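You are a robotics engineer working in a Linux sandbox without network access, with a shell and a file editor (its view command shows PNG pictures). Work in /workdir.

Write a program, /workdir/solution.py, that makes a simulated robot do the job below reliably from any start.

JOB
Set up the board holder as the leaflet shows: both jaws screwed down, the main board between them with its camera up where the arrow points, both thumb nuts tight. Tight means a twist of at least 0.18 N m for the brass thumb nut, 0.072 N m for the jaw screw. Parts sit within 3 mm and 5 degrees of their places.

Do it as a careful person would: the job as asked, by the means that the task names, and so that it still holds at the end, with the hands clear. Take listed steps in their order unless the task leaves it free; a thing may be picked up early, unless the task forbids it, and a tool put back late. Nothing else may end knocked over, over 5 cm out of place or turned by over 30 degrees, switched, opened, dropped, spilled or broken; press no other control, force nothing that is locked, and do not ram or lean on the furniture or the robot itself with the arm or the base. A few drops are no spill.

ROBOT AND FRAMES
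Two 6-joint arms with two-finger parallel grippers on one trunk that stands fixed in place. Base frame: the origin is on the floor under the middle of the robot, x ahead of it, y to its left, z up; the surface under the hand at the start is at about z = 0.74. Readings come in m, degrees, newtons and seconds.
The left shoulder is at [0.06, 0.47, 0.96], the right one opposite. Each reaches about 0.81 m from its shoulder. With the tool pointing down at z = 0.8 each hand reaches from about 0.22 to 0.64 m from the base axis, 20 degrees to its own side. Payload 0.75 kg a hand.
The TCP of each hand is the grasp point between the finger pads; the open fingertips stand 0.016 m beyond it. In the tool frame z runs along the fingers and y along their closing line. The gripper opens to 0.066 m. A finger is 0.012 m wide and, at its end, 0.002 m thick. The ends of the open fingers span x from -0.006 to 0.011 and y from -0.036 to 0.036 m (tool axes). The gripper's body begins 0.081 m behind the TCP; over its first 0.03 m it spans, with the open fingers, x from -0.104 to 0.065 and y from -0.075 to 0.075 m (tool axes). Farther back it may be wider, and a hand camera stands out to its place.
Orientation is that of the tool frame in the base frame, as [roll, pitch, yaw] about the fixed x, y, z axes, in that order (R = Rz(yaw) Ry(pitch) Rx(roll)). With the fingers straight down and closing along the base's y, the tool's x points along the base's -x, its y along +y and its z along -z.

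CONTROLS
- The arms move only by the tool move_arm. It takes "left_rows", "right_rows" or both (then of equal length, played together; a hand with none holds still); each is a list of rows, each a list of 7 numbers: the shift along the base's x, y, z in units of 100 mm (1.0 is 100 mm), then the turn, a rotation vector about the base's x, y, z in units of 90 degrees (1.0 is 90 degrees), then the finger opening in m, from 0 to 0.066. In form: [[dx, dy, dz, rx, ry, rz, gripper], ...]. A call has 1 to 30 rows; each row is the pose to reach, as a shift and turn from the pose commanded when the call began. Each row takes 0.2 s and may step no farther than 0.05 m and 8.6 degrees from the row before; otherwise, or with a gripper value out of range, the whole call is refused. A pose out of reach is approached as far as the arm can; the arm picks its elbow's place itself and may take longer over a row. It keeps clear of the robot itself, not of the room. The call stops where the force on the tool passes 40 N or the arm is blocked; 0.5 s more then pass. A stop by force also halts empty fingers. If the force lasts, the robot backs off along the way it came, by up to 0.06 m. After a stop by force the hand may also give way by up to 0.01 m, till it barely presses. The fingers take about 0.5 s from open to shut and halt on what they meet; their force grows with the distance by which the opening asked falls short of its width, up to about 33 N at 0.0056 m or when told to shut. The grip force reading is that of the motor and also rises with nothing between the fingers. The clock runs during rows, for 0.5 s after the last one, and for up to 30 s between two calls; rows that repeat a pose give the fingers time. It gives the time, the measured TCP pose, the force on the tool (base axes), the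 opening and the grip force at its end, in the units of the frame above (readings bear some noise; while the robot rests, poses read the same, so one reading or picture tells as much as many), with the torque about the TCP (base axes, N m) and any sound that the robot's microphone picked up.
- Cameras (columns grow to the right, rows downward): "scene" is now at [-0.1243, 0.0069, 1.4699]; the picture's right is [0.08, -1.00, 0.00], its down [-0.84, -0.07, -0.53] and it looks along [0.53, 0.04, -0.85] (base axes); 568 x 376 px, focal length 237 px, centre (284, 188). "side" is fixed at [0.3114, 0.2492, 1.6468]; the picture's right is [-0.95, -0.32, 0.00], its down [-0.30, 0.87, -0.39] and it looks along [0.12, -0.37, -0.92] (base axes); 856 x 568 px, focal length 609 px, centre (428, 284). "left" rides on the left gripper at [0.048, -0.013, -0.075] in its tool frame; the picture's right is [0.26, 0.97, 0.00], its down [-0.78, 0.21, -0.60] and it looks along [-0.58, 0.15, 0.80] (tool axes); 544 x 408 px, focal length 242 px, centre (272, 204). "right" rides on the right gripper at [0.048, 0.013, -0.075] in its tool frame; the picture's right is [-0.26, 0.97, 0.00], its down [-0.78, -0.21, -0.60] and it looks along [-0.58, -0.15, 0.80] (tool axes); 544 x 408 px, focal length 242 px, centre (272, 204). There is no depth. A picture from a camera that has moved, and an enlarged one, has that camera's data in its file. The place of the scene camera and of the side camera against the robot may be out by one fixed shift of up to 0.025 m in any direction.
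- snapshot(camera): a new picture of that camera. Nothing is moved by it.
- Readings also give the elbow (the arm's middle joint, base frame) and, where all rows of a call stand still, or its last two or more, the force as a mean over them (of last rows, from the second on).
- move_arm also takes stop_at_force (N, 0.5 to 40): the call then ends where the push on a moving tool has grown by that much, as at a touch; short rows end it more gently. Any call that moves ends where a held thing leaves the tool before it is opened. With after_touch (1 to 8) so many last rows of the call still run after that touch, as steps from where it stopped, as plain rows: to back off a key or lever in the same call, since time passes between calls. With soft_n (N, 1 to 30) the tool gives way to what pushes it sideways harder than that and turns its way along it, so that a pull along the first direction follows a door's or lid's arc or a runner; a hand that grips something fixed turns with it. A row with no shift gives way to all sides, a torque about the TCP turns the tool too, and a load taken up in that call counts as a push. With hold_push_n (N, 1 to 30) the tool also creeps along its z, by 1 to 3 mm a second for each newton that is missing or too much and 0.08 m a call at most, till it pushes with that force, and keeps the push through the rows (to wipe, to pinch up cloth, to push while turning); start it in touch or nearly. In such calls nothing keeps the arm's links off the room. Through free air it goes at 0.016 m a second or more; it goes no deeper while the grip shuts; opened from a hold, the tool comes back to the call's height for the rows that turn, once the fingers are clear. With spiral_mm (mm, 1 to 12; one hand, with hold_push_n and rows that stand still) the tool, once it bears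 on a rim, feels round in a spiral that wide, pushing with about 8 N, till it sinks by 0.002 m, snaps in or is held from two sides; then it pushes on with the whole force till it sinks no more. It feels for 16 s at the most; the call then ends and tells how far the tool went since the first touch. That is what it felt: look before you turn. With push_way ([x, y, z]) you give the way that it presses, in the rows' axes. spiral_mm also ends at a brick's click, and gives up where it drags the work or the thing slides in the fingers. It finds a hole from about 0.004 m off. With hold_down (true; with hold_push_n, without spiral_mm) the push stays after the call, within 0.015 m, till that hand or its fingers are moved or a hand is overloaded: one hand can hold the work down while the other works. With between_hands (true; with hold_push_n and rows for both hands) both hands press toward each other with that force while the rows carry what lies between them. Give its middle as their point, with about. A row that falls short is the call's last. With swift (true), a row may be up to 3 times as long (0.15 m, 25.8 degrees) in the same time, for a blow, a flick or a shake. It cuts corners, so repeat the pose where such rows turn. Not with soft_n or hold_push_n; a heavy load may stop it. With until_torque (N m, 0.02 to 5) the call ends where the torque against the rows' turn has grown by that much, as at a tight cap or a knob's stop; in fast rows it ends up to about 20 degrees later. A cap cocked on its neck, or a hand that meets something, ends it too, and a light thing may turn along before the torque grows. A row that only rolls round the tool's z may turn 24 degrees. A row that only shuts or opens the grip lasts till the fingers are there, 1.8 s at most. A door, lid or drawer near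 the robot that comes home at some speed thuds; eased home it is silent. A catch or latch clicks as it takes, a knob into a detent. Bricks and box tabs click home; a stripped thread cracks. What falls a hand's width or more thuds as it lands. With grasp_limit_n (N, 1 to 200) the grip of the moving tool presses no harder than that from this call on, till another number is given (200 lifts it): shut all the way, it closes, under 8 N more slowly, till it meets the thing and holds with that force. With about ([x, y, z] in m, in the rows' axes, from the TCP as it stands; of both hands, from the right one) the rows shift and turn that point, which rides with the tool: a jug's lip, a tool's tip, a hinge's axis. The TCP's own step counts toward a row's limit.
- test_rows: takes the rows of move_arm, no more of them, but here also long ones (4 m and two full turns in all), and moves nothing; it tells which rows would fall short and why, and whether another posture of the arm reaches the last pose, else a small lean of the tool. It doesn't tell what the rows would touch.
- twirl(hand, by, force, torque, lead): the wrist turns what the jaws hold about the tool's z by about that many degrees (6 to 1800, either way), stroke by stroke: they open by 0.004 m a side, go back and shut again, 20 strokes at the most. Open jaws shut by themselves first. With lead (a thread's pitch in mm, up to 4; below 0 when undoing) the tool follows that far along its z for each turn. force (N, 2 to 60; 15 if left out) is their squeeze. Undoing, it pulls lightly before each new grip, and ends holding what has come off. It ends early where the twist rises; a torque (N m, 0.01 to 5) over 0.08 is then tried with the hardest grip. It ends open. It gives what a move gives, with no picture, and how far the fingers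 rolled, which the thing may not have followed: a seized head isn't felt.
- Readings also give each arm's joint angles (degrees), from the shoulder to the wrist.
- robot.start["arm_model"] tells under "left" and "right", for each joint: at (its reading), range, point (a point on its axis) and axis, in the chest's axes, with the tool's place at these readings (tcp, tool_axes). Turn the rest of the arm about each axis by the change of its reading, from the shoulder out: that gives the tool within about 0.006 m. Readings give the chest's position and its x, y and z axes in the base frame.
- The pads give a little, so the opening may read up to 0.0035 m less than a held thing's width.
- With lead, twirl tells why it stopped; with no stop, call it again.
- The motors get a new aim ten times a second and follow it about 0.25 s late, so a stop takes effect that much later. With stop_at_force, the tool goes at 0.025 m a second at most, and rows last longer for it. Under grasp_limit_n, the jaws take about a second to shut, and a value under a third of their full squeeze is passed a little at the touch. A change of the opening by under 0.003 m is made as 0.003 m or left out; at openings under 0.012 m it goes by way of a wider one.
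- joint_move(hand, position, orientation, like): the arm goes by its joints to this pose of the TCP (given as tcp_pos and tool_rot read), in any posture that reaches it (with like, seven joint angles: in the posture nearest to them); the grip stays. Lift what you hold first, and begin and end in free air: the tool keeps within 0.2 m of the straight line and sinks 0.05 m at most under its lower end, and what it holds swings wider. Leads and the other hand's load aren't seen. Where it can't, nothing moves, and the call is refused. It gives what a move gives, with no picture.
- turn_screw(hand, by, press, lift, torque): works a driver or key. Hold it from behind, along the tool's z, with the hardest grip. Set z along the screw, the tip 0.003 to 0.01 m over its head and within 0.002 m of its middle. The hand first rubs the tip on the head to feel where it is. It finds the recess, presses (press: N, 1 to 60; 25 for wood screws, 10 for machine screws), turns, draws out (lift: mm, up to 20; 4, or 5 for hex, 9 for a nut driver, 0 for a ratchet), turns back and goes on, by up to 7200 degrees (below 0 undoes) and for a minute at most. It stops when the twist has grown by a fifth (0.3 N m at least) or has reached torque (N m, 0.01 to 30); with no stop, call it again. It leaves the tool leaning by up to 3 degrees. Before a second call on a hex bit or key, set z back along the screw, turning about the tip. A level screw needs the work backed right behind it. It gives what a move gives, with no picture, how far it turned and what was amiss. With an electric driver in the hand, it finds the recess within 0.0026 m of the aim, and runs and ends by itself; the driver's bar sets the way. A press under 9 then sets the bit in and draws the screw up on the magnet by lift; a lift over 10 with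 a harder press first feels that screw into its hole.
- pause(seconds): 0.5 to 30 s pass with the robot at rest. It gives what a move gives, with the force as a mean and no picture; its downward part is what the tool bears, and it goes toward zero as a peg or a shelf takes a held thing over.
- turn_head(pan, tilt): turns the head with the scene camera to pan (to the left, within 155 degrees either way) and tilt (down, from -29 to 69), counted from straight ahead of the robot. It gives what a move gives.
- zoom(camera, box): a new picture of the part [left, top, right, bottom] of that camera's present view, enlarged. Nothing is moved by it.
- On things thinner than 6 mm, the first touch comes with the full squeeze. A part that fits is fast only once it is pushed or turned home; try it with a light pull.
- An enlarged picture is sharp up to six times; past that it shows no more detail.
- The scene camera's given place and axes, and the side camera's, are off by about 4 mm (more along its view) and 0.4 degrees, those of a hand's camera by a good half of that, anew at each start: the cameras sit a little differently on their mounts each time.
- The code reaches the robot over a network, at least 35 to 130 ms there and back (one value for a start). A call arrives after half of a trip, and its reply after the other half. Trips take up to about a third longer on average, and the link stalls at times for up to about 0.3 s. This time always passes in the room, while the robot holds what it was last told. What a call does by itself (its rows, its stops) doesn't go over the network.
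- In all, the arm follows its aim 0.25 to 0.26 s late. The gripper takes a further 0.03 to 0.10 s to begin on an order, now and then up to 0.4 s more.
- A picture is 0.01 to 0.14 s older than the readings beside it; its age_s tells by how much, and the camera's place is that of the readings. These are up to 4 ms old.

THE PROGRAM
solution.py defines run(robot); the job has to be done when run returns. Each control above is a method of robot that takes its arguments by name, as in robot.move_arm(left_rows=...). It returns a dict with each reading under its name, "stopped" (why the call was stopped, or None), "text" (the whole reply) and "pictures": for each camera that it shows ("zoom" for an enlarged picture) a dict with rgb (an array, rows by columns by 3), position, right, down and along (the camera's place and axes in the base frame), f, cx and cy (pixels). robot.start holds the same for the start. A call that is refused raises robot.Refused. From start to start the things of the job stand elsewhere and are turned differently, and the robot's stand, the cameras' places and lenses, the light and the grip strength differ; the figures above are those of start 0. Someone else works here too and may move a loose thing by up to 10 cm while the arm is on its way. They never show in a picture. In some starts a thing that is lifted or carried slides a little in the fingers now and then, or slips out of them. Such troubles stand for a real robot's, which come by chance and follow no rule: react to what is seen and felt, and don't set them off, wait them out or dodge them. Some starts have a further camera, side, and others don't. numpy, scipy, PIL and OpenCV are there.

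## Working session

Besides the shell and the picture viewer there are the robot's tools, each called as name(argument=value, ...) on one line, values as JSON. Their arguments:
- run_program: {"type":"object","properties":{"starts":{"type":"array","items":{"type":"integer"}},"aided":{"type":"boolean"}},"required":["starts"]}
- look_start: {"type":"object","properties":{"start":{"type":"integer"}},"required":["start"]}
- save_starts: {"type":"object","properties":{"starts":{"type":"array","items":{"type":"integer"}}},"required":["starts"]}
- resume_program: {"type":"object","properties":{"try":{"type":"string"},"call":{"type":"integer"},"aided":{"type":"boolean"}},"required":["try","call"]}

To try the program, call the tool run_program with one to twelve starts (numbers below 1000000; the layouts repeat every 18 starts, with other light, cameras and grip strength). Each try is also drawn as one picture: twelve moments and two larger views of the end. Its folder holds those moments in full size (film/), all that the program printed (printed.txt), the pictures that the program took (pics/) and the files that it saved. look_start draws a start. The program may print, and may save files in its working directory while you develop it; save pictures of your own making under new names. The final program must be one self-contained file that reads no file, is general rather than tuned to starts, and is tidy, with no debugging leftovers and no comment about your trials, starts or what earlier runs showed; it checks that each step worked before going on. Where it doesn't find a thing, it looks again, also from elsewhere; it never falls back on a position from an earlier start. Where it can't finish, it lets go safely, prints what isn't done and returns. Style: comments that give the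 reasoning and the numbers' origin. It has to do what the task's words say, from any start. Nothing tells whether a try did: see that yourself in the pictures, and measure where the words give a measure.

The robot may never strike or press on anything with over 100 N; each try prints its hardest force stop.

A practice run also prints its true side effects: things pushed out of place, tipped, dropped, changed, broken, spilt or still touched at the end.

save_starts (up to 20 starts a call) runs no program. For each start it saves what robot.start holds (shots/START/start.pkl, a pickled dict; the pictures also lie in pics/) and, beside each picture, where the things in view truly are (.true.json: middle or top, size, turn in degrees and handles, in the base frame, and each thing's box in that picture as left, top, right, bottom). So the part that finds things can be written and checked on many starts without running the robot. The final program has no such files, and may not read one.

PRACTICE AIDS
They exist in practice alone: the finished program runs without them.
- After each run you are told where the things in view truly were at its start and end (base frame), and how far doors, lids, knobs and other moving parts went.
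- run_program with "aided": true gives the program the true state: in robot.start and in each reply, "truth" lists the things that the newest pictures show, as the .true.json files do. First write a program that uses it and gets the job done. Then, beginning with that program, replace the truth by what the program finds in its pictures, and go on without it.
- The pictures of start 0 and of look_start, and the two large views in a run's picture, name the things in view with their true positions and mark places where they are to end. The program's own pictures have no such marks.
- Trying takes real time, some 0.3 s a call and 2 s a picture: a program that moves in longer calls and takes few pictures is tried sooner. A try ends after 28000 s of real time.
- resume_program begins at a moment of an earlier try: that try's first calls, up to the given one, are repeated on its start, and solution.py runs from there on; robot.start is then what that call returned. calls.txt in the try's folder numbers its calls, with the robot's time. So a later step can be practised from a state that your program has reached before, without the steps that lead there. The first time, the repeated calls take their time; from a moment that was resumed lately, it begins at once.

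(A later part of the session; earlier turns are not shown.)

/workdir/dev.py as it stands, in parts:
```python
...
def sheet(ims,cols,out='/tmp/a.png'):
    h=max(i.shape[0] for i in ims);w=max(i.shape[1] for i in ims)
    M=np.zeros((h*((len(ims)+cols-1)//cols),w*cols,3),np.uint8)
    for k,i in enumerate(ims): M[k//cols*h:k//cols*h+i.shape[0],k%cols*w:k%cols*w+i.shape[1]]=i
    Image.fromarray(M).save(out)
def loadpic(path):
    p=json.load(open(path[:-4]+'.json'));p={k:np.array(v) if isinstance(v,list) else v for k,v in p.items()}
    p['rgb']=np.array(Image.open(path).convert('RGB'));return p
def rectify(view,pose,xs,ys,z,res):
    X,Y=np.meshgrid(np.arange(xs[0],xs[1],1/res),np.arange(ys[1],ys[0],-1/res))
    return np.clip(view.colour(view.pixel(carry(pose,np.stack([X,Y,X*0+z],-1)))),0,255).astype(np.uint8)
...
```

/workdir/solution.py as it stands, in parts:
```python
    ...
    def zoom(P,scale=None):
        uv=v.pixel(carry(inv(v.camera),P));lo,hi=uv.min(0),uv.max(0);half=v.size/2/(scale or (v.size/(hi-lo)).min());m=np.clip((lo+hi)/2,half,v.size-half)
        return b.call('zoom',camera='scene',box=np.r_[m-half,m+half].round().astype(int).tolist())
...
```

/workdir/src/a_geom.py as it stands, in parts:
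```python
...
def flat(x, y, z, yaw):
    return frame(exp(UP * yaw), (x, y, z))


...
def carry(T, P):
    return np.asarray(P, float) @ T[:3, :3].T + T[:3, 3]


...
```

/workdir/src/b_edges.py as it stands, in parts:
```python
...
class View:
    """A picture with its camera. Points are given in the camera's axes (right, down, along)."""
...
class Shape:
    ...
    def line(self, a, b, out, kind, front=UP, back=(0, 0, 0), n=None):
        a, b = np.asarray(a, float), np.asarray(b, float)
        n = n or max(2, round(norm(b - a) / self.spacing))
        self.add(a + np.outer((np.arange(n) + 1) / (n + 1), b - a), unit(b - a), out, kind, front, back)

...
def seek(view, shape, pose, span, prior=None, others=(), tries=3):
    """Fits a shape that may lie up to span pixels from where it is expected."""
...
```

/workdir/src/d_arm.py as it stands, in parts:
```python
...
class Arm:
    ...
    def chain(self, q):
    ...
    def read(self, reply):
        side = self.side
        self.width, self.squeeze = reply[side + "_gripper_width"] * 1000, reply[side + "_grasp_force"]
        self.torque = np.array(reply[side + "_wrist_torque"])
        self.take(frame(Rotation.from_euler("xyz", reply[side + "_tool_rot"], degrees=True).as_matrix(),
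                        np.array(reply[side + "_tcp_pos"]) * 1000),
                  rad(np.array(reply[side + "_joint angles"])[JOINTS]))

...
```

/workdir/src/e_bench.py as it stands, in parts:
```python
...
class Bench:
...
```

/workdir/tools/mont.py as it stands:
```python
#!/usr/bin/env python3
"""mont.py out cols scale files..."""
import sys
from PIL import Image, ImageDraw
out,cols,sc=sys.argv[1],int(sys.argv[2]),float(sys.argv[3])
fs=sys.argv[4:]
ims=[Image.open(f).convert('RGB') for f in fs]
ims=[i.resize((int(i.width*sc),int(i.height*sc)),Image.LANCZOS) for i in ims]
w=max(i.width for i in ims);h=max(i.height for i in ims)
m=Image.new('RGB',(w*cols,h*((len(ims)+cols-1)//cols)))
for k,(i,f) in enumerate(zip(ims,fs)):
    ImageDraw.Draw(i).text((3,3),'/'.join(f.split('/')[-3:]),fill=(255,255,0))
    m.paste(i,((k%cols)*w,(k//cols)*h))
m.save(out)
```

run_program(starts=[21,22,24,25,29,32,35,46,51,48], aided=true)

```text
start 21: the program ran to its end; ended at 7 s after 14 calls; force stops 0; side effects: none; picture: runs/027_start21/film.png
truly, at the start (base frame, m): blue holder jaw middle [0.68, 0.22, 0.748], turned -173.0 degrees; blue holder jaw middle [0.567, -0.173, 0.748], turned 8.0 degrees; green main board middle [0.34, 0.035, 0.742], turned -87.0 degrees; jaw screw middle [0.47, 0.255, 0.755], turned -90.0 degrees; jaw screw middle [0.47, 0.219, 0.755], turned -90.0 degrees; brass thumb nut middle [0.384, -0.058, 0.746], turned 87.0 degrees; brass thumb nut middle [0.331, -0.143, 0.746], turned -77.0 degrees; stubby screwdriver middle [0.359, 0.159, 0.756], turned -71.0 degrees
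truly, at the end (base frame, m): blue holder jaw middle [0.68, 0.22, 0.748], turned -173.0 degrees; blue holder jaw middle [0.567, -0.173, 0.748], turned 8.0 degrees; green main board middle [0.34, 0.035, 0.742], turned -87.0 degrees; jaw screw middle [0.47, 0.255, 0.755], turned -90.0 degrees; jaw screw middle [0.47, 0.219, 0.755], turned -90.0 degrees; brass thumb nut middle [0.384, -0.058, 0.746], turned 87.0 degrees; brass thumb nut middle [0.331, -0.143, 0.746], turned -77.0 degrees; stubby screwdriver middle [0.359, 0.159, 0.756], turned -71.0 degrees; yellow screwdriver middle [0.418, -0.685, 0.81], turned 137.0 degrees

start 22: the program ran to its end; ended at 8 s after 14 calls; force stops 0; side effects: none; picture: runs/027_start22/film.png
truly, at the start (base frame, m): blue holder jaw middle [0.537, 0.068, 0.748], turned 151.0 degrees; blue holder jaw middle [0.572, -0.363, 0.748], turned -98.0 degrees; green main board middle [0.357, -0.095, 0.75], turned -119.0 degrees; jaw screw middle [0.47, 0.105, 0.755], turned -90.0 degrees; jaw screw middle [0.47, 0.069, 0.755], turned -90.0 degrees; brass thumb nut middle [0.43, -0.317, 0.746], turned -144.0 degrees; brass thumb nut middle [0.412, -0.372, 0.746], turned -104.0 degrees; stubby screwdriver middle [0.339, 0.063, 0.756], turned -82.0 degrees
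truly, at the end (base frame, m): blue holder jaw middle [0.537, 0.068, 0.748], turned 151.0 degrees; blue holder jaw middle [0.572, -0.363, 0.748], turned -98.0 degrees; green main board middle [0.357, -0.095, 0.75], turned -119.0 degrees; jaw screw middle [0.47, 0.105, 0.755], turned -90.0 degrees; jaw screw middle [0.47, 0.069, 0.755], turned -90.0 degrees; brass thumb nut middle [0.43, -0.317, 0.746], turned -144.0 degrees; brass thumb nut middle [0.412, -0.372, 0.746], turned -104.0 degrees; stubby screwdriver middle [0.339, 0.063, 0.756], turned -82.0 degrees

start 24: the program ran to its end; ended at 8 s after 14 calls; force stops 0; side effects: none; picture: runs/027_start24/film.png
truly, at the start (base frame, m): blue holder jaw middle [0.444, 0.269, 0.748], turned -177.0 degrees; blue holder jaw middle [0.459, -0.175, 0.748], turned -16.0 degrees; green main board middle [0.316, 0.036, 0.748], turned -94.0 degrees; jaw screw middle [0.37, 0.255, 0.755], turned -90.0 degrees; jaw screw middle [0.37, 0.219, 0.755], turned -90.0 degrees; brass thumb nut middle [0.274, -0.116, 0.746], turned -11.0 degrees; brass thumb nut middle [0.273, -0.166, 0.746], turned -116.0 degrees; stubby screwdriver middle [0.305, 0.262, 0.756], turned -90.0 degrees; leaflet middle [0.706, 0.036, 0.873], turned -102.0 degrees
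truly, at the end (base frame, m): blue holder jaw middle [0.444, 0.269, 0.748], turned -177.0 degrees; blue holder jaw middle [0.459, -0.175, 0.748], turned -16.0 degrees; green main board middle [0.316, 0.036, 0.748], turned -94.0 degrees; jaw screw middle [0.37, 0.255, 0.755], turned -90.0 degrees; jaw screw middle [0.37, 0.219, 0.755], turned -90.0 degrees; brass thumb nut middle [0.274, -0.116, 0.746], turned -11.0 degrees; brass thumb nut middle [0.273, -0.166, 0.746], turned -116.0 degrees; stubby screwdriver middle [0.305, 0.262, 0.756], turned -90.0 degrees; yellow screwdriver middle [0.317, -0.685, 0.81], turned 137.0 degrees

start 25: the program ran to its end; ended at 8 s after 14 calls; force stops 0; side effects: none; picture: runs/027_start25/film.png
truly, at the start (base frame, m): blue holder jaw middle [0.66, 0.125, 0.748], turned -74.0 degrees; blue holder jaw middle [0.531, -0.299, 0.748], turned 13.0 degrees; green main board middle [0.373, -0.074, 0.753], turned -78.0 degrees; jaw screw middle [0.47, 0.155, 0.755], turned -90.0 degrees; jaw screw middle [0.47, 0.119, 0.755], turned -90.0 degrees; brass thumb nut middle [0.404, -0.184, 0.746], turned 166.0 degrees; brass thumb nut middle [0.555, -0.376, 0.746], turned -113.0 degrees; stubby screwdriver middle [0.437, 0.225, 0.756], turned -121.0 degrees
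truly, at the end (base frame, m): blue holder jaw middle [0.66, 0.125, 0.748], turned -74.0 degrees; blue holder jaw middle [0.531, -0.299, 0.748], turned 13.0 degrees; green main board middle [0.373, -0.074, 0.753], turned -78.0 degrees; jaw screw middle [0.47, 0.155, 0.755], turned -90.0 degrees; jaw screw middle [0.47, 0.119, 0.755], turned -90.0 degrees; brass thumb nut middle [0.404, -0.184, 0.746], turned 166.0 degrees; brass thumb nut middle [0.555, -0.376, 0.746], turned -113.0 degrees; stubby screwdriver middle [0.437, 0.225, 0.756], turned -121.0 degrees; yellow screwdriver middle [0.418, -0.785, 0.81], turned 137.0 degrees

start 29: the program ran to its end; ended at 7 s after 14 calls; force stops 0; side effects: none; picture: runs/027_start29/film.png
truly, at the start (base frame, m): blue holder jaw middle [0.588, 0.125, 0.748], turned -94.0 degrees; blue holder jaw middle [0.637, -0.33, 0.748], turned -6.0 degrees; green main board middle [0.41, -0.015, 0.748], turned -108.0 degrees; jaw screw middle [0.504, 0.086, 0.743], turned -147.0 degrees; jaw screw middle [0.52, 0.119, 0.755], turned -90.0 degrees; brass thumb nut middle [0.531, -0.25, 0.746], turned -55.0 degrees; brass thumb nut middle [0.467, -0.237, 0.746], turned -107.0 degrees; stubby screwdriver middle [0.438, 0.161, 0.756], turned -67.0 degrees; leaflet middle [0.778, -0.065, 0.873], turned -89.0 degrees
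truly, at the end (base frame, m): blue holder jaw middle [0.588, 0.125, 0.748], turned -94.0 degrees; blue holder jaw middle [0.637, -0.33, 0.748], turned -6.0 degrees; green main board middle [0.41, -0.015, 0.748], turned -108.0 degrees; jaw screw middle [0.504, 0.086, 0.743], turned -147.0 degrees; jaw screw middle [0.52, 0.119, 0.755], turned -90.0 degrees; brass thumb nut middle [0.531, -0.25, 0.746], turned -55.0 degrees; brass thumb nut middle [0.467, -0.237, 0.746], turned -107.0 degrees; stubby screwdriver middle [0.438, 0.161, 0.756], turned -67.0 degrees; yellow screwdriver middle [0.468, -0.785, 0.81], turned 137.0 degrees

start 32: the program ran to its end; ended at 8 s after 14 calls; force stops 0; side effects: none; picture: runs/027_start32/film.png
truly, at the start (base frame, m): blue holder jaw middle [0.543, 0.156, 0.748], turned 21.0 degrees; blue holder jaw middle [0.545, -0.291, 0.748], turned -19.0 degrees; green main board middle [0.385, -0.151, 0.748], turned -89.0 degrees; jaw screw middle [0.47, 0.155, 0.755], turned -90.0 degrees; jaw screw middle [0.453, 0.043, 0.743], turned 9.0 degrees; brass thumb nut middle [0.467, -0.216, 0.746], turned -99.0 degrees; brass thumb nut middle [0.562, -0.374, 0.746], turned -98.0 degrees; stubby screwdriver middle [0.374, 0.051, 0.756], turned -69.0 degrees
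truly, at the end (base frame, m): blue holder jaw middle [0.543, 0.156, 0.748], turned 21.0 degrees; blue holder jaw middle [0.545, -0.291, 0.748], turned -19.0 degrees; green main board middle [0.385, -0.151, 0.748], turned -89.0 degrees; jaw screw middle [0.47, 0.155, 0.755], turned -90.0 degrees; jaw screw middle [0.453, 0.043, 0.743], turned 9.0 degrees; brass thumb nut middle [0.467, -0.216, 0.746], turned -99.0 degrees; brass thumb nut middle [0.562, -0.374, 0.746], turned -98.0 degrees; stubby screwdriver middle [0.374, 0.051, 0.756], turned -69.0 degrees; yellow screwdriver middle [0.417, -0.785, 0.81], turned 137.0 degrees

start 35: the program ran to its end; ended at 7 s after 14 calls; force stops 0; side effects: none; picture: runs/027_start35/film.png
truly, at the start (base frame, m): blue holder jaw middle [0.615, 0.273, 0.748], turned -152.0 degrees; blue holder jaw middle [0.521, -0.182, 0.748], turned -7.0 degrees; green main board middle [0.343, 0.013, 0.748], turned -101.0 degrees; jaw screw middle [0.47, 0.255, 0.755], turned -90.0 degrees; jaw screw middle [0.47, 0.219, 0.755], turned -90.0 degrees; brass thumb nut middle [0.397, -0.116, 0.746], turned -72.0 degrees; brass thumb nut middle [0.433, -0.221, 0.746], turned -104.0 degrees; stubby screwdriver middle [0.342, 0.172, 0.756], turned -72.0 degrees; leaflet middle [0.784, -0.047, 0.873], turned -99.0 degrees
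truly, at the end (base frame, m): blue holder jaw middle [0.615, 0.273, 0.748], turned -152.0 degrees; blue holder jaw middle [0.521, -0.182, 0.748], turned -7.0 degrees; green main board middle [0.343, 0.013, 0.748], turned -101.0 degrees; jaw screw middle [0.47, 0.255, 0.755], turned -90.0 degrees; jaw screw middle [0.47, 0.219, 0.755], turned -90.0 degrees; brass thumb nut middle [0.397, -0.116, 0.746], turned -72.0 degrees; brass thumb nut middle [0.433, -0.221, 0.746], turned -104.0 degrees; stubby screwdriver middle [0.342, 0.172, 0.756], turned -72.0 degrees; yellow screwdriver middle [0.418, -0.685, 0.81], turned 137.0 degrees

start 46: the program ran to its end; ended at 8 s after 14 calls; force stops 0; side effects: none; picture: runs/027_start46/film.png
truly, at the start (base frame, m): blue holder jaw middle [0.469, 0.178, 0.748], turned -173.0 degrees; blue holder jaw middle [0.293, -0.136, 0.748], turned 95.0 degrees; green main board middle [0.268, -0.024, 0.753], turned -103.0 degrees; jaw screw middle [0.37, 0.205, 0.755], turned -90.0 degrees; jaw screw middle [0.37, 0.169, 0.755], turned -90.0 degrees; brass thumb nut middle [0.437, -0.201, 0.746], turned 12.0 degrees; brass thumb nut middle [0.365, -0.284, 0.746], turned -54.0 degrees; stubby screwdriver middle [0.3, 0.132, 0.756], turned -91.0 degrees; leaflet middle [0.649, -0.019, 0.873], turned -82.0 degrees
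truly, at the end (base frame, m): blue holder jaw middle [0.469, 0.178, 0.748], turned -173.0 degrees; blue holder jaw middle [0.293, -0.136, 0.748], turned 95.0 degrees; green main board middle [0.268, -0.024, 0.753], turned -103.0 degrees; jaw screw middle [0.37, 0.205, 0.755], turned -90.0 degrees; jaw screw middle [0.37, 0.169, 0.755], turned -90.0 degrees; brass thumb nut middle [0.437, -0.201, 0.746], turned 12.0 degrees; brass thumb nut middle [0.365, -0.284, 0.746], turned -54.0 degrees; stubby screwdriver middle [0.3, 0.132, 0.756], turned -91.0 degrees; yellow screwdriver middle [0.317, -0.735, 0.81], turned 137.0 degrees

start 51: the program ran to its end; ended at 7 s after 14 calls; force stops 0; side effects: none; picture: runs/027_start51/film.png
truly, at the start (base frame, m): blue holder jaw middle [0.625, 0.121, 0.748], turned -156.0 degrees; blue holder jaw middle [0.59, -0.319, 0.748], turned -2.0 degrees; green main board middle [0.453, -0.169, 0.742], turned -121.0 degrees; jaw screw middle [0.52, 0.155, 0.755], turned -90.0 degrees; jaw screw middle [0.52, 0.119, 0.755], turned -90.0 degrees; brass thumb nut middle [0.46, -0.258, 0.746], turned -113.0 degrees; brass thumb nut middle [0.393, -0.279, 0.746], turned -65.0 degrees; key row one to three middle [0.585, 0.772, 0.754], turned -90.0 degrees; star key row middle [0.625, 0.772, 0.754], turned -90.0 degrees; key row seven to nine middle [0.665, 0.772, 0.754], turned -90.0 degrees; stubby screwdriver middle [0.437, 0.108, 0.756], turned -98.0 degrees; key frame middle [0.63, 0.862, 0.752], turned -90.0 degrees; call key row middle [0.705, 0.772, 0.754], turned -90.0 degrees
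truly, at the end (base frame, m): blue holder jaw middle [0.625, 0.121, 0.748], turned -156.0 degrees; blue holder jaw middle [0.59, -0.319, 0.748], turned -2.0 degrees; green main board middle [0.453, -0.169, 0.742], turned -121.0 degrees; jaw screw middle [0.52, 0.155, 0.755], turned -90.0 degrees; jaw screw middle [0.52, 0.119, 0.755], turned -90.0 degrees; brass thumb nut middle [0.46, -0.258, 0.746], turned -113.0 degrees; brass thumb nut middle [0.393, -0.279, 0.746], turned -65.0 degrees; stubby screwdriver middle [0.437, 0.108, 0.756], turned -98.0 degrees; yellow screwdriver middle [0.467, -0.785, 0.81], turned 137.0 degrees

start 48: the program ran to its end; ended at 7 s after 14 calls; force stops 0; side effects: none; picture: runs/027_start48/film.png
truly, at the start (base frame, m): blue holder jaw middle [0.602, 0.032, 0.748], turned 60.0 degrees; blue holder jaw middle [0.588, -0.264, 0.748], turned 55.0 degrees; green main board middle [0.353, -0.037, 0.75], turned -89.0 degrees; jaw screw middle [0.42, 0.155, 0.755], turned -90.0 degrees; jaw screw middle [0.42, 0.119, 0.755], turned -90.0 degrees; brass thumb nut middle [0.312, -0.225, 0.746], turned -120.0 degrees; brass thumb nut middle [0.465, -0.354, 0.746], turned -108.0 degrees; stubby screwdriver middle [0.318, 0.113, 0.756], turned -69.0 degrees
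truly, at the end (base frame, m): blue holder jaw middle [0.602, 0.032, 0.748], turned 60.0 degrees; blue holder jaw middle [0.588, -0.264, 0.748], turned 55.0 degrees; green main board middle [0.353, -0.037, 0.75], turned -89.0 degrees; jaw screw middle [0.42, 0.155, 0.755], turned -90.0 degrees; jaw screw middle [0.42, 0.119, 0.755], turned -90.0 degrees; brass thumb nut middle [0.312, -0.225, 0.746], turned -120.0 degrees; brass thumb nut middle [0.465, -0.354, 0.746], turned -108.0 degrees; stubby screwdriver middle [0.318, 0.113, 0.756], turned -69.0 degrees; yellow screwdriver middle [0.367, -0.785, 0.81], turned 137.0 degrees
```

```bash
cd /workdir; rm -f /tmp/a.png; python - <<'E'
exec(open('/workdir/dev.py').read())
ims=[]
for s in (21,25,29,32,46,48):
    d=pickle.load(open(f'runs/027_start{s}/x.pkl','rb'));ims.append(d['over']['rgb']);print(s,d['over']['f'],d['over']['position'])
sheet(ims,3)
E
```

```text
21 480.8 [-0.12 -0.    1.48]
25 480.7 [-0.12 -0.    1.48]
29 481.6 [-0.12  0.    1.48]
32 480.9 [-0.12  0.    1.48]
46 481.2 [-0.12  0.    1.48]
48 480.5 [-0.12  0.    1.48]
```

View /tmp/a.png

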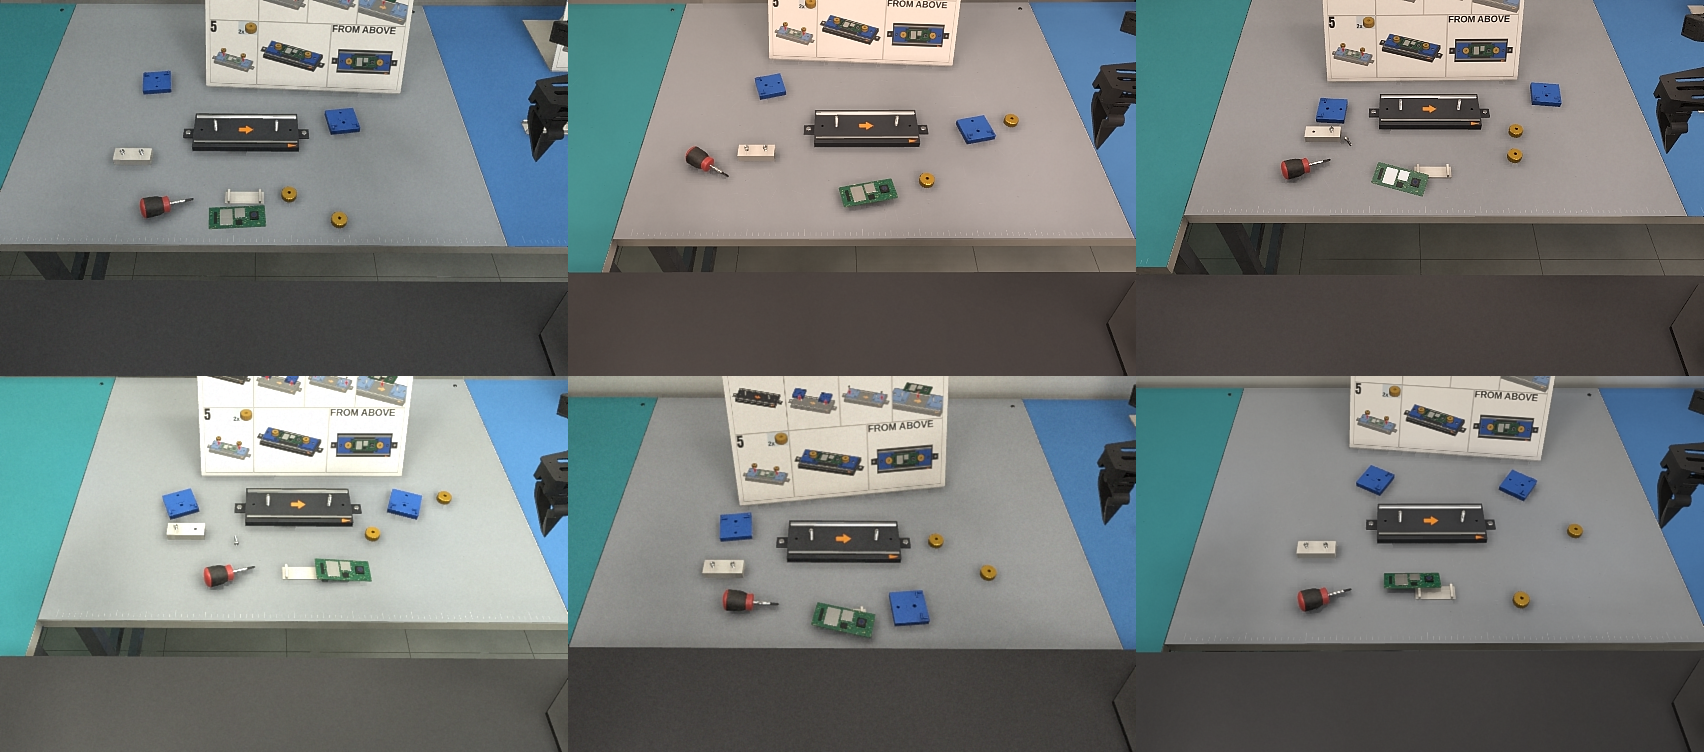

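```bash
cd /workdir; rm -f /tmp/a.png; python - <<'E'
exec(open('/workdir/dev.py').read())
class Rb: pass
rb=Rb();rb.start=pickle.load(open('shots/3/start.pkl','rb'));b=Bench(rb)
for a in b.arms:
    T,J=a.chain(np.zeros(6));print(T.round(2)[:3],J[3:].T.round(3).tolist(),a.shoulder,carry(T,WRIST))
    print(deg(a.limits).T, norm(a.points[2]-a.points[1]),norm(carry(a.end,WRIST)-a.points[2]), a.points-carry(a.end,WRIST))
E
ls runs/024_start2/*.jpg; python tools/mont.py /tmp/a.png 3 1 runs/024_start2/d001.jpg runs/024_start2/d002.jpg runs/024_start2/d010.jpg
```

```text
[[   1.      0.     -0.    119.55]
 [  -0.      1.      0.    470.13]
 [   0.     -0.      1.   1759.84]] [[0.0, 0.0, -1.0], [0.0, 1.0, 0.0], [0.0, 1.0, 0.0], [-0.0, 0.0, -1.0], [0.0, 1.0, 0.0], [-0.0, -0.0, -1.0]] [ 60.1 470.1 960. ] [ 119.7   470.12 1559.84]
[[-175. -104.    2. -175. -105. -175.]
 [ 175.   70.  178.  175.  126.  175.]] 305.83721160120473 299.9345804102435 [[-332.99  253.22 -306.18]
 [-332.99  253.22 -258.08]
 [-237.99  181.02   23.52]
 [ -79.29   60.32    7.72]
 [   0.11    0.02   -0.18]
 [  -1.19    1.02 -104.98]]
[[   1.     -0.     -0.    119.53]
 [   0.      1.      0.   -469.9 ]
 [   0.     -0.      1.   1759.92]] [[0.0, 0.0, 1.0], [0.0, 1.0, 0.0], [0.0, 1.0, 0.0], [-0.0, -0.0, 1.0], [0.0, 1.0, 0.0], [-0.0, -0.0, 1.0]] [  60.1 -469.9  960. ] [ 119.71 -469.9  1559.92]
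[[-175. -104.    2. -175. -105. -175.]
 [ 175.   70.  178.  175.  126.  175.]] 305.8597227488444 300.0062934209201 [[-225.99 -425.83 -339.18]
 [-225.99 -425.83 -291.18]
 [-138.79 -261.53  -48.38]
 [ -46.19  -87.13  -16.28]
 [   0.11    0.07   -0.18]
 [  -0.79   -1.33 -104.98]]
runs/024_start2/d001.jpg
runs/024_start2/d002.jpg
runs/024_start2/d003.jpg
runs/024_start2/d004.jpg
runs/024_start2/d005.jpg
runs/024_start2/d006.jpg
runs/024_start2/d007.jpg
runs/024_start2/d008.jpg
runs/024_start2/d009.jpg
runs/024_start2/d010.jpg
runs/024_start2/d011.jpg
runs/024_start2/d012.jpg
runs/024_start2/d013.jpg
```

View /tmp/a.png

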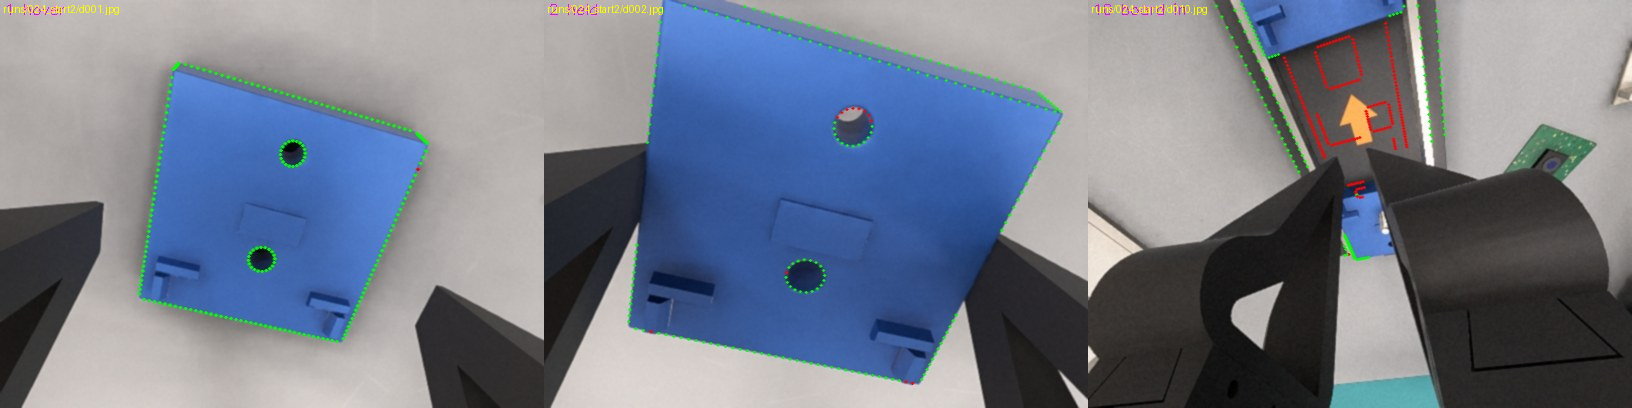

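```bash
cd /workdir; rm -f /tmp/a.png; ls runs/024_start2/pics/*zoom.png | head -8 | xargs -n1 basename | tr '\n' ' '; python - <<'E'
exec(open('/workdir/dev.py').read())
fs=sorted(glob.glob('runs/024_start2/pics/*zoom.png'))
ims=[]
for f,pose in((fs[2],flat(437,116,740,rad(-167))),(fs[6],flat(426,-259,740,rad(-33)))):
    v=View(loadpic(f));g=inv(v.told)@pose;s=seek(v,JAW,g,90,None);s=fit(v,JAW,s.pose,(6,3,2));print(f,s.share,inv(s.pose)[:3,3])
    for z in(12,16):
        im=rectify(v,s.pose,(-32,6),(-32,32),z,11);im=np.clip((im.astype(float)-20)*1.5,0,255).astype(np.uint8).copy()
        for x in range(-30,6,5): cv2.line(im,(int((x+32)*11),0),(int((x+32)*11),704),(255,255,0) if x%10==0 else (128,128,0),1)
        for y in(-25,-22,-15,15,22,25): cv2.line(im,(0,int((32-y)*11)),(500,int((32-y)*11)),(255,0,0),1)
        ims.append(im)
sheet(ims,4)
E
```

```text
003_zoom.png 012_zoom.png 015_zoom.png 023_zoom.png 043_zoom.png 052_zoom.png 054_zoom.png 062_zoom.png runs/024_start2/pics/015_zoom.png 0.9906542056074766 [ 43.61  13.18 111.99]
runs/024_start2/pics/054_zoom.png 0.9626168224299065 [ 45.07 -14.63 109.1 ]
```

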